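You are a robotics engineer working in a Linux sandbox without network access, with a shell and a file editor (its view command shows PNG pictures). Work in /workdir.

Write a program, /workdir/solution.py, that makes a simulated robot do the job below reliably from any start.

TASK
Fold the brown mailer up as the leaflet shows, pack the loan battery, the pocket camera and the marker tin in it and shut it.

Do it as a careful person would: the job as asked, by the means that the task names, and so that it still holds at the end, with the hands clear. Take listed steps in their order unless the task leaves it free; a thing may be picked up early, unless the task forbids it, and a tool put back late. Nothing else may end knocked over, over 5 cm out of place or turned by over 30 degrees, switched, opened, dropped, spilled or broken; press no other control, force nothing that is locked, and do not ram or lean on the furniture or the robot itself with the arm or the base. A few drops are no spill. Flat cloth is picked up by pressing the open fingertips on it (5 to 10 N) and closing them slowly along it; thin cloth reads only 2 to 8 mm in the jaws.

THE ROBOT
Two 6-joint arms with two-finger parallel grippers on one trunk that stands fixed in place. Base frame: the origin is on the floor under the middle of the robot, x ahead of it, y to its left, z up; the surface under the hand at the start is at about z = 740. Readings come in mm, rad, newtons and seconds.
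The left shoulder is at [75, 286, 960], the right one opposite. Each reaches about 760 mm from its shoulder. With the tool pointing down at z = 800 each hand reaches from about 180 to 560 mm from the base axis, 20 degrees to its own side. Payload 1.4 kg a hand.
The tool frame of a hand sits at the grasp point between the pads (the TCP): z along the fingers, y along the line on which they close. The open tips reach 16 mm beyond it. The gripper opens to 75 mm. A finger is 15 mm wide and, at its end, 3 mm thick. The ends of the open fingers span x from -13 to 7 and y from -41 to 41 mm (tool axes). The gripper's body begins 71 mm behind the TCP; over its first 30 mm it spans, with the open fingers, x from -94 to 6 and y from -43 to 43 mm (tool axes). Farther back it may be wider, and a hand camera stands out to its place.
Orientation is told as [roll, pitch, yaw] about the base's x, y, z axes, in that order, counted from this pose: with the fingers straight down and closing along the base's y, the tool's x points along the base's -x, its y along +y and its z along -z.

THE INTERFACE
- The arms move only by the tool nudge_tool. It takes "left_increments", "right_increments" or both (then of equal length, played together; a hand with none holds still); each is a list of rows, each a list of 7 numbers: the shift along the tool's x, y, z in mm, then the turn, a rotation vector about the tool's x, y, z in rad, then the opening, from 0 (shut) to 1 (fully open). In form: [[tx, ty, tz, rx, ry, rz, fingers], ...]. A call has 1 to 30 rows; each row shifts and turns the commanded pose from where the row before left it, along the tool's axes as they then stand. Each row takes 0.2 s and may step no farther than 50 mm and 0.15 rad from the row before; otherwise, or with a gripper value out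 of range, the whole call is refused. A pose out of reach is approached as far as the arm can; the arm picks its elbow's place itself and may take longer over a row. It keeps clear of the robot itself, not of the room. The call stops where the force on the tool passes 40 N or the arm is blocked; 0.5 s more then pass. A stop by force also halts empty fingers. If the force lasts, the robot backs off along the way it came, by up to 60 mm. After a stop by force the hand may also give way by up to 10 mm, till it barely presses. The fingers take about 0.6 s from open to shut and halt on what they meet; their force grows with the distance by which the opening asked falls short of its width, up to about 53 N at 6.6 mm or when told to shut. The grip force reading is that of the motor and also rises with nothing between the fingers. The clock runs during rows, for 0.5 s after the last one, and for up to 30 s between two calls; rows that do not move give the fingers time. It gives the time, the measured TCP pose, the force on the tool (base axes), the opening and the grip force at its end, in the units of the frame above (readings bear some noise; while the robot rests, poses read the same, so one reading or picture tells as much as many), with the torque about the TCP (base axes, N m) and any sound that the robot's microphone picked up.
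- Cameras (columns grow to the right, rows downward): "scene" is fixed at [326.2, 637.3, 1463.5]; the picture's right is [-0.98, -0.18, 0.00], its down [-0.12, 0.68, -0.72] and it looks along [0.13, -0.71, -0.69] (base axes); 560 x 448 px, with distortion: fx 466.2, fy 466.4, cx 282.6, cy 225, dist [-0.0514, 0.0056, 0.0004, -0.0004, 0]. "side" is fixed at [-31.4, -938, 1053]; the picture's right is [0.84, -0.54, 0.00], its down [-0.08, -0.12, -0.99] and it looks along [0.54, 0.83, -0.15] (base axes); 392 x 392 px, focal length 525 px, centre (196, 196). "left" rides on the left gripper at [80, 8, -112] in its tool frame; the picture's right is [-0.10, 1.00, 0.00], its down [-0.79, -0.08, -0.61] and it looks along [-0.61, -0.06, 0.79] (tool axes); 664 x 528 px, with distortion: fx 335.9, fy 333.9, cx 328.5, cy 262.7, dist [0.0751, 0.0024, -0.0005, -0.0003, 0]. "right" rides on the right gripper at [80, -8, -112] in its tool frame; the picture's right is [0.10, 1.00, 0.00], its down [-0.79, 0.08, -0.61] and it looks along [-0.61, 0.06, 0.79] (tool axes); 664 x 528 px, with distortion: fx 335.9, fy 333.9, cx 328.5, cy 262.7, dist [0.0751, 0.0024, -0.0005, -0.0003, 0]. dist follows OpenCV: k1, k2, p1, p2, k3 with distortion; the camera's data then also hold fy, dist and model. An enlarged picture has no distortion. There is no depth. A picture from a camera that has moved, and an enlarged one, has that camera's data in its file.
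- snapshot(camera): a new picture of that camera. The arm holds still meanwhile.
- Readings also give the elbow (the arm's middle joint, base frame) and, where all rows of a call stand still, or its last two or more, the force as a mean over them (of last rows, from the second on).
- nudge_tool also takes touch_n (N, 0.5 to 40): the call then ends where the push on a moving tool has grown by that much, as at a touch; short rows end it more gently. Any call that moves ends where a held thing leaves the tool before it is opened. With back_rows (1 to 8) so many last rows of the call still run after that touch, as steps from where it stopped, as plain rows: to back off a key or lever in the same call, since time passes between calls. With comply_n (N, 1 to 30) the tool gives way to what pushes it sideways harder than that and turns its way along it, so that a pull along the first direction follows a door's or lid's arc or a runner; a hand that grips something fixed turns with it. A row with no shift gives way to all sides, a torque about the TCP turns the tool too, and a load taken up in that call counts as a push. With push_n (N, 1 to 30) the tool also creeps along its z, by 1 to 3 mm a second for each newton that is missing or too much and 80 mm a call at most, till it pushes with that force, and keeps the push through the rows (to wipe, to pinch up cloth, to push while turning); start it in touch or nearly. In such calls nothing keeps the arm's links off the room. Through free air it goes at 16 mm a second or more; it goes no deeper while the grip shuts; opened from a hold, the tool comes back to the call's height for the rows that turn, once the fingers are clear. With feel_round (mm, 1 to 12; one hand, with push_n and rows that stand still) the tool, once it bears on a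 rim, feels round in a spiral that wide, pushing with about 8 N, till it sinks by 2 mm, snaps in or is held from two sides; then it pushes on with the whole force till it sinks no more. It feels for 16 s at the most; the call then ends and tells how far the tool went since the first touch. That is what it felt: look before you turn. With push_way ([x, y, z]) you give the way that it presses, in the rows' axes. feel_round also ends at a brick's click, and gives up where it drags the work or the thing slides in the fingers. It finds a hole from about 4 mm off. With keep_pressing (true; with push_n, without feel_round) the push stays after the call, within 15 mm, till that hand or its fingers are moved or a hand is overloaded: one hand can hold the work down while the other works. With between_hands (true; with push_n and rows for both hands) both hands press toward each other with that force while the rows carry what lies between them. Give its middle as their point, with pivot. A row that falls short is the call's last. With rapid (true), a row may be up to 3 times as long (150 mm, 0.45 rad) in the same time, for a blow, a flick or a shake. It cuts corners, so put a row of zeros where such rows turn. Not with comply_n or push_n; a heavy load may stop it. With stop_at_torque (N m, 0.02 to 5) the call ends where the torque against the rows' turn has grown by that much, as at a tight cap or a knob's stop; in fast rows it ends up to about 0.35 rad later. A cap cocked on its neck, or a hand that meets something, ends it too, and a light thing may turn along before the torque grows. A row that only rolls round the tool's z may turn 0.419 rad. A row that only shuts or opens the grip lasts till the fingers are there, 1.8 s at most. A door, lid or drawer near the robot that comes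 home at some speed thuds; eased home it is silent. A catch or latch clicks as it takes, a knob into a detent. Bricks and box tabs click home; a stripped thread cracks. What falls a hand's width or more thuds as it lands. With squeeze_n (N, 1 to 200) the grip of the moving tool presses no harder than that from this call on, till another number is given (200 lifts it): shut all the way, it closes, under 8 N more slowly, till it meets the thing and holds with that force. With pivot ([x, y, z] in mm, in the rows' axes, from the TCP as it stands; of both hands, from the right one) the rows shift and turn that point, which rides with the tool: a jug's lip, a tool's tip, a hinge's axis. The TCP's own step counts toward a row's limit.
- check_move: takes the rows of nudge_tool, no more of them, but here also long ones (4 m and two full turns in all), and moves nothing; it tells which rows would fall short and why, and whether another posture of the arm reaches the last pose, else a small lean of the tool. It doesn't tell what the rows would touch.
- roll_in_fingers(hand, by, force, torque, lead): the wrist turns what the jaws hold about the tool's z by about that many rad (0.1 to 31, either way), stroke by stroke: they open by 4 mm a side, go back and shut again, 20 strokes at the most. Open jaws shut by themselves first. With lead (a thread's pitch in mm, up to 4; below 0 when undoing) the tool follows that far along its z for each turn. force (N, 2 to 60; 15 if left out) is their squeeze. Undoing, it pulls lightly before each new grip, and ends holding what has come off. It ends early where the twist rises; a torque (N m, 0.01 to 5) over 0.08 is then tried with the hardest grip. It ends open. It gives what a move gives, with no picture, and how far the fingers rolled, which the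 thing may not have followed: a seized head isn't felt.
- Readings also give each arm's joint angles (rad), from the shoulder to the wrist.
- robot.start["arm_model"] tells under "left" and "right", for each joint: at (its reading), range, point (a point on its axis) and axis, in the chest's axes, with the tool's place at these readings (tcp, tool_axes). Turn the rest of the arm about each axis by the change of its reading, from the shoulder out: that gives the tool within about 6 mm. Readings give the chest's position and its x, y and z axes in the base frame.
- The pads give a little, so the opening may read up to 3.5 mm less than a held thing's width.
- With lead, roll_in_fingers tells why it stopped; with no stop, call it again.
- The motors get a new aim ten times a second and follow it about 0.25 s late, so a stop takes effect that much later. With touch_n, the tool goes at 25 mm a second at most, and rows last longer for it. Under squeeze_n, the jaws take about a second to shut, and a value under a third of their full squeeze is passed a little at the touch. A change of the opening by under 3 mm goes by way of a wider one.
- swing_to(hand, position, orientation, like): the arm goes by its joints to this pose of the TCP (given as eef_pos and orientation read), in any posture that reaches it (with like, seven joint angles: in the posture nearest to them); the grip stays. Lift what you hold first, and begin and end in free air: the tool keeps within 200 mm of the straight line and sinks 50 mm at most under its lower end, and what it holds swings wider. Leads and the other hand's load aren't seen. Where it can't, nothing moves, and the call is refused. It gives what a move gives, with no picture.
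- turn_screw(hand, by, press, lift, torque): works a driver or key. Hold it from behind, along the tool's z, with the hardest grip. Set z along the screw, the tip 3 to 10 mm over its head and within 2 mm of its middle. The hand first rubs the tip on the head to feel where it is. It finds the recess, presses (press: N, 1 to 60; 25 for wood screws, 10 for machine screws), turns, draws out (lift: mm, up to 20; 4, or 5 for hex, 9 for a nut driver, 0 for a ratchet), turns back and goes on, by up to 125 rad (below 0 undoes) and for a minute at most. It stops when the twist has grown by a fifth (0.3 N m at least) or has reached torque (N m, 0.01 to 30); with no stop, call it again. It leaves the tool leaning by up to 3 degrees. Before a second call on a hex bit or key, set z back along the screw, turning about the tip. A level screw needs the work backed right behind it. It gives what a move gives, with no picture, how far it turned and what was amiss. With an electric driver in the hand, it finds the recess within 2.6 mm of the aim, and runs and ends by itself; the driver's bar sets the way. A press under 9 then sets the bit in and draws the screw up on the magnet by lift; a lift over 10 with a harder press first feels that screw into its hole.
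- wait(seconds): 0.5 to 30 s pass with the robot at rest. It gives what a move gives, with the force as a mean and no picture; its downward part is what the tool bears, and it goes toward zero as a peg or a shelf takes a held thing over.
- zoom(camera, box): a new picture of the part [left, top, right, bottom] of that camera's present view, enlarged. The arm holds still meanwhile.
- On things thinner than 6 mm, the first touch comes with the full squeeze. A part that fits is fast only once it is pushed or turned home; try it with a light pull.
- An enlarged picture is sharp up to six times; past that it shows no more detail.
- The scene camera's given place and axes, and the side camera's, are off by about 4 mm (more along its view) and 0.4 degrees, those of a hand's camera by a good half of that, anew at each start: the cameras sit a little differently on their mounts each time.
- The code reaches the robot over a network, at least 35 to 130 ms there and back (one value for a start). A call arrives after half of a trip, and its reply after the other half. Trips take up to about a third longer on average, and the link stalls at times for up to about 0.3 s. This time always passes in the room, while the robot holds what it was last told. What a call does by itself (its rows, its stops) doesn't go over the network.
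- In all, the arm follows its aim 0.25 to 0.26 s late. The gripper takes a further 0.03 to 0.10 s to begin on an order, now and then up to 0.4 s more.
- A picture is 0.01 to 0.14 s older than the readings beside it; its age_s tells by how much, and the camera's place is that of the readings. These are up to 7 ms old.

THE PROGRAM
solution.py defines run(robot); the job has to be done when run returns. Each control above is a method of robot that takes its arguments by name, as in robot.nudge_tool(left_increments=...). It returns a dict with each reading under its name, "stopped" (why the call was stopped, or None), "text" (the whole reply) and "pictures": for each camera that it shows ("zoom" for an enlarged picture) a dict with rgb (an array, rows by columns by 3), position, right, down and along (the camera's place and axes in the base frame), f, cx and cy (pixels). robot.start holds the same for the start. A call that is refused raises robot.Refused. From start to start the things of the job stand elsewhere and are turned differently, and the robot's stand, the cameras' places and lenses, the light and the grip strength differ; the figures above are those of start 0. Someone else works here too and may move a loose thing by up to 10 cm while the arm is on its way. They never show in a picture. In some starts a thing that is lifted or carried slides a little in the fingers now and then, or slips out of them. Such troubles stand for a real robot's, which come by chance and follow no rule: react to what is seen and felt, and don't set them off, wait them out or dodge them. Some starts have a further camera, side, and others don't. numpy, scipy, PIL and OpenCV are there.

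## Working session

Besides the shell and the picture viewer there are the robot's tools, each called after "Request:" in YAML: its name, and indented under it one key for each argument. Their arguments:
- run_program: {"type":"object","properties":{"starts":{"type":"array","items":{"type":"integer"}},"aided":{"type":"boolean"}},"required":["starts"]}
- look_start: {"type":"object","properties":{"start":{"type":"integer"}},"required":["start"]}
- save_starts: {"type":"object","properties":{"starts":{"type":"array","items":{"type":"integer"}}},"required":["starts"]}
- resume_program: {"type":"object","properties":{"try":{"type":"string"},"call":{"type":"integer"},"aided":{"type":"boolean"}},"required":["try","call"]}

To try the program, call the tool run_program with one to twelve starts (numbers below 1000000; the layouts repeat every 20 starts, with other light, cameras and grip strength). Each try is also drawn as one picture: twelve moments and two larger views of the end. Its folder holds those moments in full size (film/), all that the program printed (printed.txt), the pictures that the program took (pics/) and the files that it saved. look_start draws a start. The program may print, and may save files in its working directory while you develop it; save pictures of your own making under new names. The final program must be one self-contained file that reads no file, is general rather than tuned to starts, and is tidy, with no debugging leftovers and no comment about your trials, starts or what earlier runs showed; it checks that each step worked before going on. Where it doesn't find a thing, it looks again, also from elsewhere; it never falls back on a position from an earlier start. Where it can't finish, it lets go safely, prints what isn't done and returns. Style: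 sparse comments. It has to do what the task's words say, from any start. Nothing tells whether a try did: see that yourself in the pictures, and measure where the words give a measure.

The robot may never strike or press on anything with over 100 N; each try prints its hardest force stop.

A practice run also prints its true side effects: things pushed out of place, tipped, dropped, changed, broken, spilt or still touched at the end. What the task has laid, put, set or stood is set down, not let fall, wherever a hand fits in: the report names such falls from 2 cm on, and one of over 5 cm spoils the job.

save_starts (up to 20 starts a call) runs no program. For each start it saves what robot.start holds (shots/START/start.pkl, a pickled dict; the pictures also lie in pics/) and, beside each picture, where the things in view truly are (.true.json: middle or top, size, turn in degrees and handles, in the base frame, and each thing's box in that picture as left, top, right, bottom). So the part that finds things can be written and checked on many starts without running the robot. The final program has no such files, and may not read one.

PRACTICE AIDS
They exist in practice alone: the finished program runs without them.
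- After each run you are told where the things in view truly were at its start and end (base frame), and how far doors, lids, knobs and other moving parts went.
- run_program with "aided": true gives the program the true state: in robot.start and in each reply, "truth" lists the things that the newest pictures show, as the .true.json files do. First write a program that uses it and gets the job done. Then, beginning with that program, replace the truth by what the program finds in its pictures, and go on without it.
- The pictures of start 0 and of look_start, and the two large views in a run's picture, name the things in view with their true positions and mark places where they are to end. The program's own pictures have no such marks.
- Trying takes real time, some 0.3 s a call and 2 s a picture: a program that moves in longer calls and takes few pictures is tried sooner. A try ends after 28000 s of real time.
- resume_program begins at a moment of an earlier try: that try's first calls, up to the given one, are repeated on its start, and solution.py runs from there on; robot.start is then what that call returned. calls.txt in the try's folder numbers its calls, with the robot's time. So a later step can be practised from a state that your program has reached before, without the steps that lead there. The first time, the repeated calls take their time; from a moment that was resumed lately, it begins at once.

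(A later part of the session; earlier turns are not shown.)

```bash
cd /workdir/dev; cat a_kin.py b_model.py c_vision.py
```

```text
import copy
import itertools
import re

import numpy as np
import cv2
from scipy.optimize import least_squares
from scipy.spatial.distance import cdist
from scipy.spatial.transform import Rotation

HANDS = ('left', 'right')
SIDE = {'left': 1, 'right': -1}
TABLE = 740.0
UP = np.array([0.0, 0.0, 1.0])
DOWN_AXES = np.diag([-1.0, 1.0, -1.0])
JOINT_ZERO = np.array([0, 0, 1, 1, 1, 0]) * np.pi / 2
STIFFNESS = np.array([80.0, 80, 80, 10, 10, 10])
JOINT_LOW = np.array([-2.583, -1.535, 0.035, -1.535, 0.035, -2.059])
JOINT_HIGH = np.array([3.019, 2.059, 3.054, 1.535, 3.106, 2.059])


# ---------------------------------------------------------------- geometry

def vec(*a):
    return np.array(a, float)


def unit(v):
    v = np.asarray(v, float)
    return v / np.linalg.norm(v)


def rot(v):
    return cv2.Rodrigues(np.asarray(v, float).reshape(3))[0]


def rotvec(R):
    return Rotation.from_matrix(R).as_rotvec()


def pose(R=None, p=None):
    T = np.eye(4)
    if R is not None:
        T[:3, :3] = R
    if p is not None:
        T[:3, 3] = p
    return T


def inv(T):
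    return pose(T[:3, :3].T, -T[:3, :3].T @ T[:3, 3])


def apply(T, p):
    return np.asarray(p, float) @ T[:3, :3].T + T[:3, 3]


def about(point, turn):
    R = rot(turn)
    return pose(R, point - R @ np.asarray(point, float))


def nudged(x):
    return pose(rot(x[3:6]), x[:3])


def difference(T):
    return np.r_[T[:3, 3], cv2.Rodrigues(T[:3, :3])[0].ravel()]


def shifted(T, d):
    return pose(T[:3, :3], T[:3, 3] + d)


def planar(x, y, yaw, z=TABLE):
    return pose(rot([0, 0, yaw]), [x, y, z])


def yaw_of(T):
    return float(np.arctan2(T[1, 0], T[0, 0]))


def wrap(a):
    return (a + np.pi) % (2 * np.pi) - np.pi


def blend(A, B, t):
    return pose(A[:3, :3] @ rot(t * rotvec(A[:3, :3].T @ B[:3, :3])), A[:3, 3] + t * (B[:3, 3] - A[:3, 3]))


def gap(A, B):
    return np.linalg.norm(A[:3, 3] - B[:3, 3]), np.linalg.norm(rotvec(A[:3, :3].T @ B[:3, :3]))


# ---------------------------------------------------------------- arm kinematics

def joint_axes(hand):
    s = SIDE[hand]
    return np.array([[0, 0, -s], [0, 1, 0], [0, 1, 0], [0, 1, 0], [s, 0, 0], [0, 0, s]], float)


def chain(hand, q, base=np.zeros(6), longer=(0, 0)):
    """Frames of the six joints and of the tool."""
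    offsets = ([0, 0, 0], [20, 0, 0], [0, 0, 264 + longer[0]], [245 + longer[1], 0, 60], [0, 0, -74], [0, 0, 0])
    T, frames = shifted(nudged(base), [60, 300 * SIDE[hand], 960]), []
    for offset, turn in zip(offsets, joint_axes(hand) * (q - JOINT_ZERO)[:, None]):
        T = T @ pose(rot(turn), offset)
        frames.append(T)
    return frames + [T @ pose(DOWN_AXES, [-44, 0, -166.3])]


def forward(hand, q):
    return chain(hand, q)[-1]


def jacobian(hand, q, point):
    """How a point of the tool moves with each joint, in mm a radian."""
    frames = chain(hand, q)
    at = apply(frames[-1], point)
    return np.column_stack([np.cross(F[:3, :3] @ axis, at - F[:3, 3]) for F, axis in zip(frames, joint_axes(hand))])


def weight_torques(q):
    """Rough torques of the arm's own weight, in N m."""
    forearm, wrist = q[1] + q[2] - np.pi / 2, q[1] + q[2] + q[3] - np.pi
    hand = -1.3 * np.sin(wrist) + 0.1 * np.cos(wrist)
    elbow = hand + 4.7 * np.cos(forearm) + 1.3 * np.sin(forearm)
    return vec(0, elbow + 7.8 * np.sin(q[1]), elbow, hand, -0.55 * np.cos(wrist) * (q[4] - np.pi / 2), 0)


def inverse(hand, T):
    """Joint angles for a tool pose, and their least distance from a limit (below 0: out of reach)."""
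    s = SIDE[hand]
    w = apply(T, [-44, 0, -166.3]) - [60, 300 * s, 960]
    heading = np.arctan2(w[1], w[0])
    R = rot([0, 0, -heading]) @ T[:3, :3] @ DOWN_AXES
    side = -np.arcsin(np.clip(R[1, 2], -1, 1))
    pitch = np.arctan2(R[0, 2], R[2, 2])
    roll = np.arctan2(R[1, 0], R[1, 1])
    r, h = np.hypot(w[0], w[1]) - 20 + 74 * np.sin(pitch), w[2] + 74 * np.cos(pitch)
    a, b, d = 264.0, np.hypot(245, 60), np.hypot(r, h)
    bend = np.arccos(np.clip((d * d - a * a - b * b) / (2 * a * b), -1, 1))
    q1 = np.arctan2(r, h) - np.arctan2(b * np.sin(bend), a + b * np.cos(bend))
    q2 = bend + np.arctan2(60, 245)
    q = vec(-s * heading, q1, q2, wrap(pitch - q1 - q2 + np.pi), np.pi / 2 + s * side, s * roll)
    return q, min((q - JOINT_LOW).min(), (JOINT_HIGH - q).min(), (a + b - 4 - d) / 100)


def joints_of(reply, hand):
    return np.delete(np.array(reply[hand + '_joint angles'], float), 2)


def reading_of(reply, hand):
    return pose(Rotation.from_euler('xyz', reply[hand + '_orientation']).as_matrix() @ DOWN_AXES,
                reply[hand + '_eef_pos'])


# ---------------------------------------------------------------- the mailer
# Mailer frame: origin on the table under the middle of the base, u along the front wall, v toward the lid.
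# A panel on the +u side is named with '+', its mirror image with '-'.

CARD = 1.6


def symmetric(half):
    return half + [(-u, v) for u, v in half[::-1]]


def make_panels():
    ear = [(93.4, 53.2), (136, 53.2), (140.5, 58), (140.5, 85), (116, 99.5), (93.4, 101)]
    middle = {
        'base': (None, (0, 51), (-1, 0), symmetric([(95.7, -51), (95.7, 51)])),
        'front': ('base', (0, -51), (-1, 0), symmetric([(5, -93), (9, -96.5), (10.5, -102.7), (93.4, -102.7), (93.4, -51)])),
        'back': ('base', (0, 51), (1, 0), symmetric([(93.4, 51), (93.4, 102.8)])),
        'lid': ('back', (0, 102.8), (1, 0), symmetric([(87.4, 102.8), (87.4, 202.2)])),
        'tuck': ('lid', (0, 202.2), (1, 0), symmetric([(83.3, 202.2), (83.3, 231), (81, 239), (74, 246.5), (65, 248.9)]))}
    sides = {
        'front ear': ('front', 93.4, [(u, -v) for u, v in ear[::-1]]),
        'back ear': ('back', 93.4, ear),
        'outer': ('base', 95.7, [(95.7, -51.6), (147.7, -51.6), (147.7, 51.6), (95.7, 51.6)]),
        'top': ('outer', 147.7, [(147.7, -48.7), (152.6, -48.5), (152.6, 48.5), (147.7, 48.7)]),
        'inner': ('top', 152.6, [(152.6, -48.5), (203.3, -45.4), (203.3, 45.4), (152.6, 48.5)]),
        'wing': ('lid', 87.4, [(87.4, 104), (96, 106), (107, 113), (116, 123), (124, 134), (131.4, 147), (131.4, 182),
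                               (87.4, 197.6)])}
    panels = {name: (parent, vec(*at, CARD / 2), vec(*axis, 0), np.array(outline, float))
              for name, (parent, at, axis, outline) in middle.items()}
    for s, mark in ((1, '+'), (-1, '-')):
        for name, (parent, u, outline) in sides.items():
            panels[name + mark] = (parent + mark if parent in sides else parent, vec(s * u, 0, CARD / 2), vec(0, -s, 0),
                                   (np.array(outline, float) * [s, 1])[::s])
    return panels


PANELS = make_panels()


def panel_frames(angles):
    """Where each panel lies in the mailer frame, given the crease angles in degrees."""
    frames = {}
    for name, (parent, at, axis, _) in PANELS.items():
        frames[name] = frames.get(parent, np.eye(4)) @ about(at, axis * np.radians(angles.get(name, 0)))
    return frames


def edge_samples(outline, step):
    points, normals = [], []
    for a, b in zip(outline, np.roll(outline, -1, 0)):
        length = np.linalg.norm(b - a)
        if length > 8:
            d = (b - a) / length
            n = max(1, int((length - 5) / step))
            for t in 2.5 + (np.arange(n) + 0.5) / n * (length - 5):
                points.append([*(a + d * t), 0])
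                normals.append([d[1], -d[0], 0])
    return np.array(points), np.array(normals)


def inside(outline, p):
    a, b = outline[:, None], np.roll(outline, -1, 0)[:, None]
    rise = b[..., 1] - a[..., 1]
    cross = a[..., 0] + (p[:, 1] - a[..., 1]) * (b[..., 0] - a[..., 0]) / np.where(rise == 0, 1e-9, rise)
    return (((a[..., 1] > p[:, 1]) != (b[..., 1] > p[:, 1])) & (p[:, 0] < cross)).sum(0) % 2 == 1


def blank_rim():
    parts = [edge_samples(panel[3], 5) for panel in PANELS.values()]
    points, normals = (np.vstack(x) for x in zip(*parts))
    free = ~np.any([inside(panel[3], points + k * normals) for panel in PANELS.values() for k in (1, 6)], 0)
    return points[free] + [0, 0, CARD], normals[free]


RIM, RIM_NORMALS = blank_rim()


# ---------------------------------------------------------------- pictures

MAT_COLOUR = vec(82, 135, 132)


class View:
    """A picture with its lens and the camera's pose in the base frame."""

    def __init__(self, picture, place=None, gains=1.0):
        self.rgb = picture['rgb'].astype(np.float32) * np.float32(gains) + 1
        self.focal = vec(picture['f'], picture.get('fy', picture['f']))
        self.centre = vec(picture['cx'], picture['cy'])
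        self.dist = np.array(picture.get('dist', np.zeros(5)), float)
        u, _, v = np.linalg.svd(np.column_stack([picture['right'], picture['down'], picture['along']]))
        self.given = pose(u @ v, picture['position'])
        self.place = self.given if place is None else place

    def pixels(self, X):
        depth = np.maximum(X[..., 2], 1.0)
        x, y = np.clip(X[..., 0] / depth, -1.6, 1.6), np.clip(X[..., 1] / depth, -1.6, 1.6)
        k1, k2, p1, p2 = self.dist[:4]
        r = x * x + y * y
        d = 1 + k1 * r + k2 * r * r
        return np.stack([x * d + 2 * p1 * x * y + p2 * (r + 2 * x * x),
                         y * d + p1 * (r + 2 * y * y) + 2 * p2 * x * y], -1) * self.focal + self.centre

    def project(self, P):
        return self.pixels(apply(inv(self.place), P))

    def colours(self, uv):
        uv = uv.astype(np.float32)
        return cv2.remap(self.rgb, uv[..., 0], uv[..., 1], cv2.INTER_LINEAR, borderValue=(1, 1, 1))

    def on_plane(self, uv, z):
        K = np.array([[self.focal[0], 0, self.centre[0]], [0, self.focal[1], self.centre[1]], [0, 0, 1]])
        xy = cv2.undistortPoints(np.array(uv, float).reshape(-1, 1, 2), K, self.dist)[:, 0]
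        rays = np.column_stack([xy, np.ones(len(xy))]) @ self.place[:3, :3].T
        return self.place[:3, 3] + rays * ((z - self.place[2, 3]) / rays[:, 2:])

    def profiles(self, T, points, along, outward, reach, step=0.5):
        """Colours across model edges; T takes model points to the camera's frame."""
        uv = self.pixels(apply(T, points))
        t = self.pixels(apply(T, points + 0.5 * along)) - uv
        t /= np.linalg.norm(t, axis=1)[:, None] + 1e-9
        n = np.column_stack([t[:, 1], -t[:, 0]])
        n *= np.where(((self.pixels(apply(T, points + 0.5 * outward)) - uv) * n).sum(1) < 0, -1, 1)[:, None]
        offsets = np.arange(-reach, reach + 0.01, step)
        line = uv[:, None] + n[:, None] * offsets[:, None]
        return uv, n, offsets, sum(self.colours(line + k * t[:, None]) for k in (-1, 0, 1)) / 3


def peaks(score, valid=True):
    """Sub-sample place and height of each row's highest valid score."""
    rows = np.arange(len(score))
    masked = (score * valid)[:, 1:-1]
    j = masked.argmax(1) + 1
    a, b, c = score[rows, j - 1], score[rows, j], score[rows, j + 1]
    return j + np.clip(0.5 * (a - c) / np.minimum(a - 2 * b + c, -1e-3), -1, 1), masked.max(1)


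GRID_STEP = 2.5
GRID = np.stack(np.meshgrid(np.arange(50, 950, GRID_STEP), np.arange(-600, 600, GRID_STEP), [TABLE], indexing='ij'), -1)[:, :, 0]


def from_above(view, height=0.0):
    return view.colours(view.project(GRID + [0, 0, height]))


def tints(rgb):
    return np.log(rgb[..., 0] / rgb[..., 1]), np.log(rgb[..., 2] / rgb[..., 1])


def colour_gains(view):
    """Gains that bring the mat to its known colour."""
    rgb = from_above(view)[(abs(GRID[..., 0] - 500) < 250) & (abs(GRID[..., 1]) < 330)]
    rgb = rgb[rgb[:, 1] > 55]
    red = tints(rgb)[0]
    mat = np.median(rgb[red < np.percentile(red, 6) + 0.12], 0)
    return MAT_COLOUR / mat


def is_mat(rgb):
    red, blue = tints(rgb)
    return (red < -0.28) & (abs(blue) < 0.2) & (rgb[..., 1] > 30)


def is_card(rgb):
    red, blue = tints(rgb)
    return (red > 0.03) & (red < 0.5) & (blue < -0.15) & (blue > -0.55) & (rgb[..., 1] > 35)


def blank_mask(T, shape, origin, step):
    mask = np.zeros(shape, np.uint8)
    for panel in PANELS.values():
        corners = apply(T, np.column_stack([panel[3], np.zeros(len(panel[3]))]))
        cv2.fillPoly(mask, [np.int32((corners[:, 1::-1] - origin[::-1]) / step * 8)], 1, shift=3)
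    return mask


def find_blank(views):
    """Rough pose of the flat blank, and the share of it that shows as card."""
    maps = [from_above(v) for v in views]
    card = np.any([is_card(m) for m in maps], 0)
    evidence = cv2.resize(np.float32(card) - np.any([is_mat(m) for m in maps], 0), None, fx=0.5, fy=0.5,
                          interpolation=cv2.INTER_AREA)
    evidence = cv2.copyMakeBorder(evidence, 56, 56, 56, 56, cv2.BORDER_CONSTANT, value=0)
    best = (-np.inf, None)
    for yaw in np.radians(np.arange(0, 360, 2)):
        mask = blank_mask(planar(0, 0, yaw), (113, 113), vec(-280, -280), 2 * GRID_STEP)
        template = 2 * np.float32(mask) - cv2.dilate(mask, np.ones((9, 9), np.uint8))
        _, score, _, (col, row) = cv2.minMaxLoc(cv2.matchTemplate(evidence, template, cv2.TM_CCORR))
        if score > best[0]:
            best = (score, planar(*(GRID[2 * row, 2 * col, :2] + GRID_STEP / 2), yaw))
    return best[1], card[blank_mask(best[1], card.shape, GRID[0, 0, :2], GRID_STEP) > 0].mean()


def match_rim(view, T, reach):
    uv, n, offsets, rgb = view.profiles(T, RIM, np.cross(RIM_NORMALS, UP), RIM_NORMALS, reach + 4)
    red = rgb[..., 0]
    at, height = peaks(red[:, 6:-10] - red[:, 10:-6], is_card(rgb[:, :-16]) & is_mat(rgb[:, 16:]))
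    good = height > 8
    return RIM[good], (uv + n * (offsets[8] + 0.5 * at)[:, None])[good], n[good]


def fit_blank(view, blank, first_reach=50):
    """The flat blank's pose in the camera's frame with its covariance, or None."""
    T = inv(view.place) @ blank
    for reach in [r for r in (50, 40, 25, 12, 6, 3, 3) if r <= first_reach]:
        points, seen, n = match_rim(view, T, reach)
        if len(points) < 30:
            return None

        def misses(x):
            return np.r_[((view.pixels(apply(nudged(x) @ T, points)) - seen) * n).sum(1), x[:3] * reach / 100, x[3:] * reach * 2]
        fit = least_squares(misses, np.zeros(6), loss='cauchy', f_scale=reach / 6, x_scale=[1, 1, 1, .005, .005, .005])
        T = nudged(fit.x) @ T
    if (abs(fit.fun[:-6]) < 0.7).sum() < max(30, 0.7 * len(points)):
        return None
    return T, np.linalg.inv(fit.jac.T @ fit.jac) * 0.5 ** 2


FINGER_EDGES = (((6, 3.8, 12), (6, 7.7, -10), 10, (0, 1, 0)), ((6, 9.9, -16), (6, 19.9, -40), 8, (0, 1, 0)),
                ((-10, 0.45, 12), (-26, 1.15, -4), 8, (0, -1, 0)), ((-34, 1.9, -12), (-54, 3.7, -32), 8, (0, -1, 0)),
                ((6, 0.6, 15.6), (6, 1.4, 15.6), 3, (0, 0, 1)))


def fit_mount(views, mount):
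    """The hand camera's pose in the tool frame, from the outline of the open fingers; None if they don't show."""
    rows = [(np.add(p, (0, 37.5, 0)) * [1, s, 1], unit(np.subtract(b, a)) * [1, s, 1], np.multiply(out, [1, s, 1]))
            for s in (1, -1) for a, b, count, out in FINGER_EDGES for p in np.linspace(a, b, count)]
    points, along, outward = (np.array(x) for x in zip(*rows))
    for reach in (22, 16, 12, 8, 5, 3, 2):
        found = []
        for view in views:
            uv, n, offsets, rgb = view.profiles(inv(mount), points, along, outward, reach + 1)
            bright = np.minimum(rgb.max(2), 150)
            at, height = peaks(bright[:, 4:] - bright[:, :-4])
            found.append([x[height > 20] for x in (points, uv + n * (offsets[2] + 0.5 * at)[:, None], n)])
        P, seen, n = (np.vstack(x) for x in zip(*found))
        if len(P) < 30:
            return None
        fit = least_squares(lambda t: np.r_[((views[0].pixels(apply(inv(mount), P - t)) - seen) * n).sum(1), t * 0.02],
                            np.zeros(3), loss='cauchy', f_scale=reach / 6)
        mount = shifted(mount, fit.x)
    return mount if np.median(abs(fit.fun)) < 0.6 else None
```

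```bash
cd /workdir/dev; cat d_rig.py e_setup.py f_track.py
```

```text
# ---------------------------------------------------------------- the two arms

class Unfinished(Exception):
    """The job cannot be finished."""


class Mishap(Exception):
    """A step went wrong; it may be tried again."""


# An arm's errors: joint offsets, tool, base, link lengths, sag under its weight, play in the first joint.
ERROR_SPREAD = np.r_[[0.02, 0.02, 0.02, 0.05, 0.05, 0.05], [1.5] * 3, [0.004] * 3, [5, 5, 3, 0.008, 0.008, 1e-4], [1.5] * 2,
                     [0.001, 0.002, 0.004, 0.004], 0.001]
ERROR_USUAL = np.r_[np.zeros(6), -1, np.zeros(13), [0.0005, 0.002, 0.004, 0.001], -0.0015]
SLACK = np.radians([0.15, 0.32, 0.3, 0.24, 0.22, 0.21])
TIP = vec(0, 0, 15.6)
FREE = np.zeros(3)


class Arm:
    """One arm's command and its calibration. Poses are true poses in the base frame unless named otherwise."""
    contact = TIP
    lost = False
    trims = 0

    def __init__(self, hand, start):
        self.hand = hand
        self.command = reading_of(start, hand)
        self.mount = inv(self.command) @ View(start['pictures'][hand]).given
        self.error = ERROR_USUAL.copy()
        self.lead = np.zeros(6)
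        self.trim = np.zeros(6)
        self.aim = self.q = joints_of(start, hand)
        self.grip = 1.0
        self.push = np.zeros(3)

    def true(self, q, error=None, way=0.0):
        e = self.error if error is None else error
        sag = np.r_[e[24] * way, e[20:24] * (weight_torques(q) - [0, 9, 4, 0, 0, 0])[1:5], 0]
        return chain(self.hand, q + e[:6] + sag, e[12:18], e[18:20])[-1] @ nudged(e[6:12])

    def solve(self, T):
        """Joint readings for a pose, and their margin to the limits."""
        q = inverse(self.hand, T)[0] - self.error[:6]
        for _ in range(3):
            q, margin = inverse(self.hand, T @ inv(self.true(q)) @ forward(self.hand, q))
        return q, margin

    @property
    def way(self):
        return self.lead[0] / SLACK[0]

    @property
    def pose(self):
        return self.true(self.q, way=self.way)

    @property
    def target(self):
        return self.true(self.aim)

    def row(self, T, grip, push):
        """The nudge row to a pose. Each joint's aim leads by its friction, and by what the push at the tips needs."""
        q = self.solve(T)[0]
        self.lead = np.clip(self.lead + 2 * (q - self.aim), -SLACK, SLACK)
        give = push @ jacobian(self.hand, q, self.contact) / 1000 / STIFFNESS
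        command = forward(self.hand, np.clip(q + self.lead + self.trim + give, JOINT_LOW, JOINT_HIGH))
        step = inv(self.command) @ command
        shift, turn = step[:3, 3], rotvec(step[:3, :3])
        share = min(1.0, 49 / (np.linalg.norm(shift) + 1e-9), 0.148 / (np.linalg.norm(turn) + 1e-9))
        self.command = self.command @ pose(rot(share * turn), share * shift)
        self.aim, self.grip, self.push = q, grip, push
        return [float(x) for x in (*(share * shift), *(share * turn), np.clip(grip, 0, 1))]


class Rig:
    def __init__(self, robot):
        self.robot = robot
        self.reply = robot.start
        self.arms = {hand: Arm(hand, robot.start) for hand in HANDS}
        self.gains = {}
        self.sightings, self.places = [], []
        self.clicks, self.dropped = 0, None
        self.scene = View(robot.start['pictures']['scene']).given
        self.scene_error = np.eye(4)

    def __getitem__(self, hand):
        return self.arms[hand]

    def read(self, reply):
        self.reply = reply
        self.clicks += 'click' in str(reply.get('heard'))
        for hand, arm in self.arms.items():
            arm.q = (joints_of(reply, hand) + inverse(hand, reading_of(reply, hand))[0]) / 2

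    def play(self, paths, **options):
        """Runs lists of (pose, opening, push), one a row."""
        count = max(len(path) for path in paths.values())
        for first in range(0, count, 30):
            rows = {hand + '_increments': [self[hand].row(*path[min(i, len(path) - 1)])
                                           for i in range(first, min(count, first + 30))]
                    for hand, path in paths.items()}
            self.read(self.robot.nudge_tool(**rows, **options))
            for hand, arm in self.arms.items():
                arm.lost |= hand + ' hand out of reach' in self.reply['text']
            if self.reply['stopped']:
                return self.carry_on(paths, first)

    def carry_on(self, paths, first):
        """A stop makes both arms' commands their measured poses. Where only a grip was lost, the rest is played all the same."""
        why = self.reply['stopped']
        for hand, arm in self.arms.items():
            arm.command, arm.lost = reading_of(self.reply, hand), True
        if 'left the tool' not in why:
            for arm in self.arms.values():
                arm.aim, arm.lead, arm.push = arm.q, np.zeros(6), FREE
            raise Mishap(why)
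        note('LEFT', why[:40])
        self.dropped = self['left' if 'left hand' in why else 'right'].pose
        done = first + int(re.search(r'\d+', why).group())
        rest = {hand: paths.get(hand, [(arm.target, arm.grip, arm.push)]) for hand, arm in self.arms.items()}
        self.play({hand: path[done:] or path[-1:] for hand, path in rest.items()})

    def wait(self, seconds):
        self.read(self.robot.wait(seconds=seconds))

    def settle(self, hand):
        """In free air: brings the arm to where it was sent, and trims its command by what the readings show."""
        arm = self[hand]
        for attempt in range(6):
            goal = arm.target
            distance = gap(goal, arm.pose)[0]
            loaded = arm.grip == 0 and self.width(hand) > 10
            if not arm.lost and distance < (12 if loaded else 6):
                if not loaded:
                    arm.trim = arm.trim + (arm.aim - arm.q) * max(0.15, 1 / (arm.trims + 2))
                    arm.trims += 1
                return
            note('settle', hand, arm.lost, round(distance, 1))
            if attempt % 3 == 2 or arm.lost and attempt:
                arm.command = forward(hand, arm.q + arm.lead + arm.trim)
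                arm.aim, arm.lost, arm.trims = arm.q, False, 0
                self.move(hand, goal)
            self.wait(0.8)
        if gap(arm.target, arm.pose)[0] > 15:
            raise Mishap('the arm does not get there')

    def line(self, hand, *stops, step=25, turn=0.11):
        """Straight legs through the stops. A stop is a pose, an opening, a push, or a tuple of those."""
        arm = self[hand]
        now, path = [arm.grip, arm.push, arm.target], []
        for stop in stops:
            new = list(now)
            for part in stop if isinstance(stop, tuple) else (stop,):
                new[np.ndim(part)] = part
            distance, angle = gap(now[2], new[2])
            n = int(np.ceil(max(distance / step, angle / turn, abs(new[0] - now[0]) * 3, np.linalg.norm(new[1] - now[1]) / 4, 0.5)))
            path += [(blend(now[2], new[2], t), now[0] + (new[0] - now[0]) * t, now[1] + (new[1] - now[1]) * t)
                     for t in np.arange(1, n + 1) / n]
            now = new
        return path

    def sweep(self, hand, goal, grip=None, start=None):
        """A path that is straight in the joint angles."""
        arm = self[hand]
        a, b = arm.aim if start is None else arm.solve(start)[0], arm.solve(goal)[0]
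        fine = [arm.true(q) for q in np.linspace(a, b, 9)]
        steps = np.array([gap(A, B) for A, B in zip(fine, fine[1:])])
        n = int(np.ceil(max(8 * (steps / [38, 0.125]).max(), abs(b - a).max() / 0.16, 0.5)))
        low = min(fine[0][2, 3], fine[-1][2, 3]) - TABLE
        return [(raised(arm.true(q), low), arm.grip if grip is None else grip, FREE) for q in np.linspace(a, b, n + 1)[1:]]

    def move(self, hand, *stops, **pace):
        self.play({hand: self.line(hand, *stops, **pace)})

    def force(self, hand):
        return np.array(self.reply[hand + '_contact_force'], float)

    def width(self, hand):
        return self.reply[hand + '_grip_width']

    def grasp(self, hand, squeeze):
        """Shuts the fingers where they are; returns the width of what they hold."""
        self.play({hand: [(self[hand].target, 0.0, FREE)] * 6}, squeeze_n=squeeze)
        return self.width(hand)

    def look(self, camera, spot=None, radius=None):
        """A picture of a camera; of the scene camera also one that is enlarged round a spot."""
        if spot is None:
            picture = self.robot.snapshot(camera=camera)['pictures'][camera]
        else:
            whole = View(self.robot.start['pictures'][camera], self.scene_error @ self.scene)
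            size = vec(*whole.rgb.shape[1::-1]) - 1
            half = size * min(0.5, radius * whole.focal[0] / np.linalg.norm(spot - whole.place[:3, 3]) / size[1])
            middle = np.clip(whole.project(spot), half, size - half)
            picture = self.robot.zoom(camera=camera, box=np.r_[middle - half, middle + half].tolist())['pictures']['zoom']
        if camera not in self.gains:
            self.gains[camera] = colour_gains(View(picture))
        view = View(picture, None, self.gains[camera])
        view.place = self[camera].pose @ self[camera].mount if camera in HANDS else self.scene_error @ view.given
        return view

    def calibrate(self, blank):
        """Fits the arms' errors and the blank's places to all sightings; returns its newest place."""
        n, places = len(ERROR_SPREAD), self.places + [blank]
        noise = np.diag(np.r_[np.full(3, 0.4), np.full(3, 0.0015)] ** 2)

        def place(index, y):
            return places[index] @ planar(*(y * [8, 8, 0.016]), 0)

        def miss(sighting, y):
            hand, q, way, index, seen, _ = sighting
            camera = self[hand].true(q, ERROR_USUAL + y[:n] * ERROR_SPREAD, way) @ self[hand].mount
            return difference(inv(camera) @ place(index, y[n:]) @ inv(seen))
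        x = np.r_[np.concatenate([(self[hand].error - ERROR_USUAL) / ERROR_SPREAD for hand in HANDS]), np.zeros(3 * len(places))]
        for turn in range(5):
            normal, slope, sizes = np.eye(len(x)), x.copy(), []
            for sighting in self.sightings:
                own = np.r_[HANDS.index(sighting[0]) * n + np.arange(n), 2 * n + 3 * sighting[3] + np.arange(3)]
                r = miss(sighting, x[own])
                J = np.column_stack([miss(sighting, x[own] + d) - r for d in 0.01 * np.eye(n + 3)]) / 0.01
                weight = np.linalg.inv(sighting[5] + noise)
                sizes.append(np.sqrt(r @ weight @ r / 6))
                weight /= 1 + (sizes[-1] / 3) ** 2 if turn > 1 else 1
                normal[np.ix_(own, own)] += J.T @ weight @ J
                slope[own] += J.T @ weight @ r
            x -= np.linalg.solve(normal, slope)
        for hand, y in zip(HANDS, x[:2 * n].reshape(2, n)):
            self[hand].error = ERROR_USUAL + y * ERROR_SPREAD
        note('misfit', len(sizes), np.sort(sizes))
        self.places = [place(i, y) for i, y in enumerate(x[2 * n:].reshape(-1, 3))]
        return self.places[-1]


def raised(T, height):
    return shifted(T, max(0, TABLE + height - T[2, 3]) * UP)


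def tool_axes(z, x):
    z = unit(z)
    x = unit(np.asarray(x, float) - z * np.dot(x, z))
    return np.column_stack([x, np.cross(z, x), z])


def leaning(heading, lean, twist=0.0):
    """Tool axes, in degrees: the fingers lean toward a heading; untwisted, the camera trails that heading."""
    return rot([0, 0, np.radians(heading)]) @ rot([0, -np.radians(lean), 0]) @ rot([0, 0, np.radians(twist)]) @ DOWN_AXES


def parked(hand):
    return pose(leaning(0, 0), [290, 330 * SIDE[hand], 960])


# ---------------------------------------------------------------- finding the blank

BLANK_MIDDLE = vec(0, 50, 0)


def viewpoint(rig, hand, spot, distance, lean, twist):
    """A pose from which the hand camera has a spot in the free part of its picture."""
    shoulder = vec(60, 300 * SIDE[hand], 0)
    heading = np.degrees(np.arctan2(*(spot - shoulder)[1::-1]))
    for more in range(0, 45, 5):
        R = leaning(heading, lean + more, twist)
        T = pose(R, spot - distance * R @ unit([-0.36, 0, 1]) - R @ rig[hand].mount[:3, 3])
        if rig[hand].solve(T)[1] > 0.12 and T[2, 3] > TABLE + 65 and apply(T, rig[hand].mount[:3, 3])[0] > 205:
            return T
    return None


def take_views(rig, hand, spot, stances):
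    """Looks at a spot from each (distance, lean, twist) in reach; returns (joint angles, play, view) of each."""
    arm, views = rig[hand], []
    for stance in stances:
        T = viewpoint(rig, hand, spot, *stance)
        if T is not None:
            rig.play({hand: rig.sweep(hand, T, 1.0) + [(T, 1.0, FREE)]})
            rig.settle(hand)
            views.append((arm.q, arm.way, rig.look(hand)))
    rig.play({hand: rig.sweep(hand, parked(hand))})
    return views


def add_sightings(rig, hand, views, blank):
    for q, play, view in views:
        view.place = rig[hand].true(q) @ rig[hand].mount
        seen = fit_blank(view, blank)
        if seen is not None:
            rig.sightings.append((hand, q, play, len(rig.places), *seen))


def align_scene(rig, blank):
    view = rig.look('scene', apply(blank, BLANK_MIDDLE), 260)
    seen = fit_blank(view, blank, 25)
    if seen is not None:
        shown = view.place @ seen[0]
        turn = about(apply(shown, BLANK_MIDDLE), wrap(yaw_of(blank) - yaw_of(shown)) * UP)
        rig.scene_error = shifted(turn, apply(blank, BLANK_MIDDLE) - apply(shown, BLANK_MIDDLE)) @ rig.scene_error
        note('scene', difference(inv(blank) @ rig.scene_error @ view.given @ seen[0]) * [1, 1, 1, 57, 57, 57])


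def survey(rig):
    """Finds the blank, and calibrates both arms and their cameras on it."""
    rig.play({hand: rig.sweep(hand, parked(hand), 1.0) for hand in HANDS})
    pictures = [rig.look('scene')]
    for hand in HANDS:
        pictures += [view for *_, view in take_views(rig, hand, vec(460, 170 * SIDE[hand], TABLE), ((400, 0, 0),))]
    blank, share = find_blank(pictures)
    if share < 0.5:
        raise Unfinished('the mailer was not found')
    for hand in HANDS:
        views = take_views(rig, hand, apply(blank, [0, 25, 0]),
                           ((300, 0, 0), (260, 10, 70), (260, 30, 20), (240, 25, -60), (250, 5, -85), (230, 10, 0)))
        mount = fit_mount([view for *_, view in views], rig[hand].mount)
        if mount is None:
            raise Unfinished('the fingers do not show in the hand camera')
        rig[hand].mount = mount
        add_sightings(rig, hand, views, blank)
    blank = rig.calibrate(blank)
    align_scene(rig, blank)
    return blank


def resurvey(rig, blank):
    """Calibrates further on the blank where it is going to be folded."""
    for hand in HANDS:
        add_sightings(rig, hand, take_views(rig, hand, apply(blank, [-30 * SIDE[hand], 20, 0]),
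                                            ((330, 36, 0), (240, 35, -70), (230, 20, 50))), blank)
    blank = rig.calibrate(blank)
    align_scene(rig, blank)
    return blank


# ---------------------------------------------------------------- following the mailer as it is folded

NAMES = list(PANELS)
CORNERS = np.array([np.vstack([p[3], np.repeat(p[3][-1:], 13 - len(p[3]), 0)]) for p in PANELS.values()])


def lineage(name):
    return [] if name is None else lineage(PANELS[name][0]) + [name]


def panel_edges():
    """Points along all outlines: place, outward normal, panel, and whether the card is cut there."""
    parts = [edge_samples(panel[3], 6) for panel in PANELS.values()]
    points, normals = (np.vstack(x) for x in zip(*parts))
    cut = ~np.any([inside(panel[3], points + 0.7 * normals) for panel in PANELS.values()], 0)
    return points + [0, 0, CARD / 2], normals, np.repeat(np.arange(len(parts)), [len(p[0]) for p in parts]), cut


EDGE_POINTS, EDGE_NORMALS, EDGE_PANEL, EDGE_CUT = panel_edges()
CARRIES = np.array([[a in lineage(b) for b in NAMES] for a in NAMES])


def first_hits(frames, eye, points):
    """How far along the line from the eye to each point (at 1) the nearest panel lies."""
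    start = np.einsum('pk,pkj->pj', eye - frames[:, :3, 3], frames[:, :3, :3]) - [0, 0, CARD / 2]
    rays = (points - eye) @ frames[:, :3, :3]
    t = -start[:, 2:] / (rays[..., 2] + 1e-9)
    x, y = start[:, :1] + t * rays[..., 0], start[:, 1:2] + t * rays[..., 1]
    low, high = CORNERS.min(1), CORNERS.max(1)
    p, n = np.nonzero((t > 0) & (x > low[:, :1]) & (x < high[:, :1]) & (y > low[:, 1:]) & (y < high[:, 1:]))
    a, b, x, y = CORNERS[p, :-1], CORNERS[p, 1:], x[p, n, None], y[p, n, None]
    b = np.concatenate([b[:, :-1], a[:, :1]], 1)
    rise = b[..., 1] - a[..., 1]
    hit = (((a[..., 1] > y) != (b[..., 1] > y))
           & (x < a[..., 0] + (y - a[..., 1]) * (b[..., 0] - a[..., 0]) / np.where(rise == 0, 1e-9, rise))).sum(1) % 2 == 1
    nearest = np.full(len(points), np.inf)
    np.minimum.at(nearest, n[hit], t[p, n][hit])
    return nearest


def edge_layers(view):
    """Per pixel: red tint, strength of lines, card, mat."""
    if not hasattr(view, 'layers'):
        smooth = cv2.GaussianBlur(view.rgb, (0, 0), 1.0)
        light = np.log(cv2.GaussianBlur(view.rgb[..., 1], (0, 0), 0.7) + 12)
        lines = cv2.GaussianBlur(np.hypot(*np.gradient(light)), (0, 0), 1.2)
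        view.layers = np.dstack([np.clip(tints(view.rgb)[0], -0.55, 0.25), lines, is_card(smooth), is_mat(smooth)]).astype(np.float32)
    return view.layers


def match_edges(view, frames, reach, chosen=slice(None)):
    """For the model's edges in view: point, panel, normal, how far out along it the edge shows, if found, if it could be."""
    eye, F = view.place[:3, 3], frames[EDGE_PANEL[chosen]]
    P = np.einsum('nij,nj->ni', F[:, :3, :3], EDGE_POINTS[chosen]) + F[:, :3, 3]
    out = np.einsum('nij,nj->ni', F[:, :3, :3], EDGE_NORMALS[chosen])
    along, distance = np.cross(F[:, :3, 2], out), np.linalg.norm(P - eye, axis=1)
    m = np.cross(P - eye, along) / distance[:, None]
    size = np.linalg.norm(m, axis=1)
    m *= (np.where((m * out).sum(1) < 0, -1, 1) / (size + 1e-9))[:, None]
    own, beyond = (first_hits(frames, eye, np.vstack([P - 0.3 * m, P + 3 * m])).reshape(2, -1) - 1) * distance
    outline = np.isinf(beyond)
    use = (own > -3) & (size > 0.3) & (outline | (EDGE_CUT[chosen] & (beyond > 4))) & ((P - eye) @ view.place[:3, 2] > 0.55 * distance)
    P, m, along, outline, F = (x[use] for x in (P, m, along, outline, F))
    if not len(P):
        return P, EDGE_PANEL[:0], m, np.zeros(0), np.zeros(0, bool), np.zeros(0, bool)
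    step = max(0.4, reach / 20)
    side, half = int(round(max(2.4 / step, 2))), int(round(max(0.8 / step, 1)))
    offsets = step * np.arange(-int(reach / step) - side, int(reach / step) + side + 1)
    uv = view.project(P + (outline * CARD / 2 * abs((m * F[:, :3, 2]).sum(1)))[:, None] * m)
    across, tangent = view.project(P + m) - view.project(P), view.project(P + along) - view.project(P)
    line = np.float32(uv[:, None] + across[:, None] * offsets[:, None])
    red, lines, card, mat = sum(cv2.remap(edge_layers(view), line + np.float32(k * tangent[:, None]), None, cv2.INTER_LINEAR)
                                for k in (-2, 0, 2)).transpose(2, 0, 1) / 3
    drop = (np.roll(red, half, 1) - np.roll(red, -half, 1))[:, side:-side] / 0.15
    ridge = (lines[:, side:-side] - (lines[:, :-2 * side] + lines[:, 2 * side:]) / 2) / 0.012
    score = np.where(outline[:, None], drop, ridge)
    valid = (card[:, :-2 * side] > 0.6) & (np.where(outline[:, None], mat, card)[:, 2 * side:] > 0.6) & (score > 1)
    valid[:, 1:-1] &= (score[:, 1:-1] >= score[:, :-2]) & (score[:, 1:-1] >= score[:, 2:])
    at, height = peaks(score, valid * np.exp(-0.7 * (offsets[side:-side] / reach) ** 2) * np.minimum(1, 4 / np.maximum(score, 1)))
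    clear = (card + mat)[:, [0, -1]].min(1) > 0.6
    return P, EDGE_PANEL[chosen][use], m, offsets[side] + step * at, height > 0, clear & (outline | (card[:, -1] > 0.6))


def stacked(place, angles):
    return place @ np.array(list(panel_frames(angles).values()))


def support(views, place, angles, chosen=slice(None), reach=2.4):
    """The numbers of model edge points that the pictures confirm and that they refute."""
    matches = [match_edges(view, stacked(place, angles), reach, chosen) for view in views]
    return sum(m[4].sum() for m in matches), sum((m[5] & ~m[4]).sum() for m in matches)


def lowest(name):
    return 0 if PANELS[name][0] == 'base' or 'top' in name else -25


def refine(views, place, angles, spreads, reaches, chosen=slice(None), slip=15.0):
    """Fits the place and the creases named in spreads to the edges; returns them with the standard errors."""
    free = [NAMES.index(name) for name in spreads]
    x0 = np.r_[place[:2, 3], np.degrees(yaw_of(place)), [angles.get(name, 0) for name in spreads]]
    x, prior = x0.copy(), np.diag(np.r_[slip, slip, slip / 2, list(spreads.values())] ** -2.0)
    for reach in reaches:
        frames = stacked(place, angles)
        P, panel, m, miss, found, _ = (np.concatenate(a) for a in zip(*[match_edges(view, frames, reach, chosen) for view in views]))
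        P, panel, m, miss = P[found], panel[found], m[found], miss[found]
        turns = [(place[:3, 3], UP, True)] + [(apply(frames[i], PANELS[NAMES[i]][1]), frames[i, :3, :3] @ PANELS[NAMES[i]][2],
                                               CARRIES[i, panel]) for i in free]
        J = np.column_stack([m[:, :2]] + [(np.cross(axis, P - at) * m).sum(1) * moved * np.pi / 180 for at, axis, moved in turns])
        step = np.zeros(len(x))
        for scale in np.array([0.8, 0.4, 0.25, 0.2]) * reach:
            weight = 0.25 / (1 + ((miss - J @ step) / max(scale, 0.6)) ** 2) / max(scale, 0.6) ** 2
            normal = J.T @ (J * weight[:, None]) + prior
            step = np.linalg.solve(normal, J.T @ (weight * miss) + prior @ (x0 - x))
        x = np.maximum(x + step, np.r_[[-np.inf] * 3, [lowest(name) for name in spreads]])
        place, angles = planar(x[0], x[1], np.radians(x[2])), {**angles, **dict(zip(spreads, x[3:]))}
    return place, angles, dict(zip(('x', 'y', 'yaw', *spreads), np.sqrt(np.diag(np.linalg.inv(normal)))))


def search(views, place, angles):
    """The place near a poor guess at which the most of the mailer falls on card."""
    points = np.vstack([apply(F, EDGE_POINTS[EDGE_PANEL == i][::4] - 4 * EDGE_NORMALS[EDGE_PANEL == i][::4])
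                        for i, F in enumerate(panel_frames(angles).values())])
    shifts = np.stack(np.meshgrid(*[np.arange(-120, 121, 8.0)] * 2, [0]), -1).reshape(-1, 3)
    maps = [edge_layers(view)[..., 2] - 2 * edge_layers(view)[..., 3] for view in views]
    best = (-np.inf, place)
    for yaw in np.radians(np.arange(-60, 61, 5)):
        turned = about(apply(place, points.mean(0)), yaw * UP) @ place
        P = apply(turned, points) + shifts[:, None]
        scores = sum(cv2.remap(m, np.float32(view.project(P)), None, cv2.INTER_NEAREST).mean(1) for m, view in zip(maps, views))
        scores = scores - np.linalg.norm(shifts, axis=1) / 2000 - abs(yaw) / 20
        best = max(best, (scores.max(), shifted(turned, shifts[scores.argmax()])), key=lambda x: x[0])
    return best[1]


def merit(views, place, angles, chosen=slice(None), reach=2.4):
    return np.dot(support(views, place, angles, chosen, reach), (1, -0.7))


def scan(views, place, angles, name, low, high):
    """The angle of a crease that fits the pictures best, and by how much it beats the present one."""
    chosen = CARRIES[NAMES.index(name), EDGE_PANEL] if 'outer' not in name or high > 40 else EDGE_PANEL == NAMES.index(name)
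    tries = np.r_[angles[name], np.arange(low, high + 1, 5.0)]
    scores = [merit(views, place, {**angles, name: a}, chosen, 4) - abs(a - angles[name]) / 30 for a in tries]
    return tries[np.argmax(scores)], max(scores) - scores[0]


def follow(views, place, angles, ranges, locked, wary=False):
    """The mailer's place and crease angles. Creases named in ranges are searched there; the rest stay near their values."""
    sure = ~CARRIES[[NAMES.index(name) for name in ranges if wary]].any(0)[EDGE_PANEL]
    place, angles, _ = refine(views, place, angles, {}, (30, 20, 12, 8, 5), sure)
    loose = {name: 3.0 for name in NAMES[1:] if abs(angles[name]) > 1 and name not in locked}
    for name, limits in ranges.items():
        angles, loose[name] = {**angles, name: scan(views, place, angles, name, *limits)[0]}, 8.0
    place, angles, _ = refine(views, place, angles, loose, (8, 5, 3, 2.4))
    doubted = {}
    for name in [name for name in NAMES[1:] if name not in locked and 'inner' not in name]:
        confirmed, refuted = support(views, place, angles, CARRIES[NAMES.index(name), EDGE_PANEL], 3)
        if refuted > 3 + 0.4 * confirmed:
            angle, gain = scan(views, place, angles, name, lowest(name), 150)
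            if gain > 7 + abs(angle - angles[name]) / 8:
                angles, doubted[name] = {**angles, name: angle}, 8.0
    return refine(views, place, angles, {**loose, **doubted}, (8, 5, 3, 2.4) if doubted else (2.4,))


def track(views, place, angles, ranges, locked):
    """Follows the mailer from where it was. If the pictures do not bear that out, it may have moved far or tipped onto its lid."""
    def guesses():
        yield place, angles, False
        yield place, angles, True
        for guess in [angles, {**angles, **{name: np.mean(limits) for name, limits in ranges.items()}}][:1 + bool(ranges)]:
            if 10 < guess['back'] < 55:
                yield place, {**guess, 'base': guess['back']}, False
            yield search(views, place, guess), guess, True
    fits = []
    for start, guess, wary in guesses():
        fit = follow(views, start, guess, ranges, locked, wary)
        confirmed, refuted = support(views, *fit[:2])
        note('support', confirmed, refuted)
        fits.append((confirmed - 0.7 * refuted - 6 * len(fits), fit))
        if confirmed > 30 + 1.8 * refuted:
            break
    place, angles, errors = max(fits, key=lambda fit: fit[0])[1]
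    return place, {name: angles[name] for name in NAMES[1:]}, errors
```

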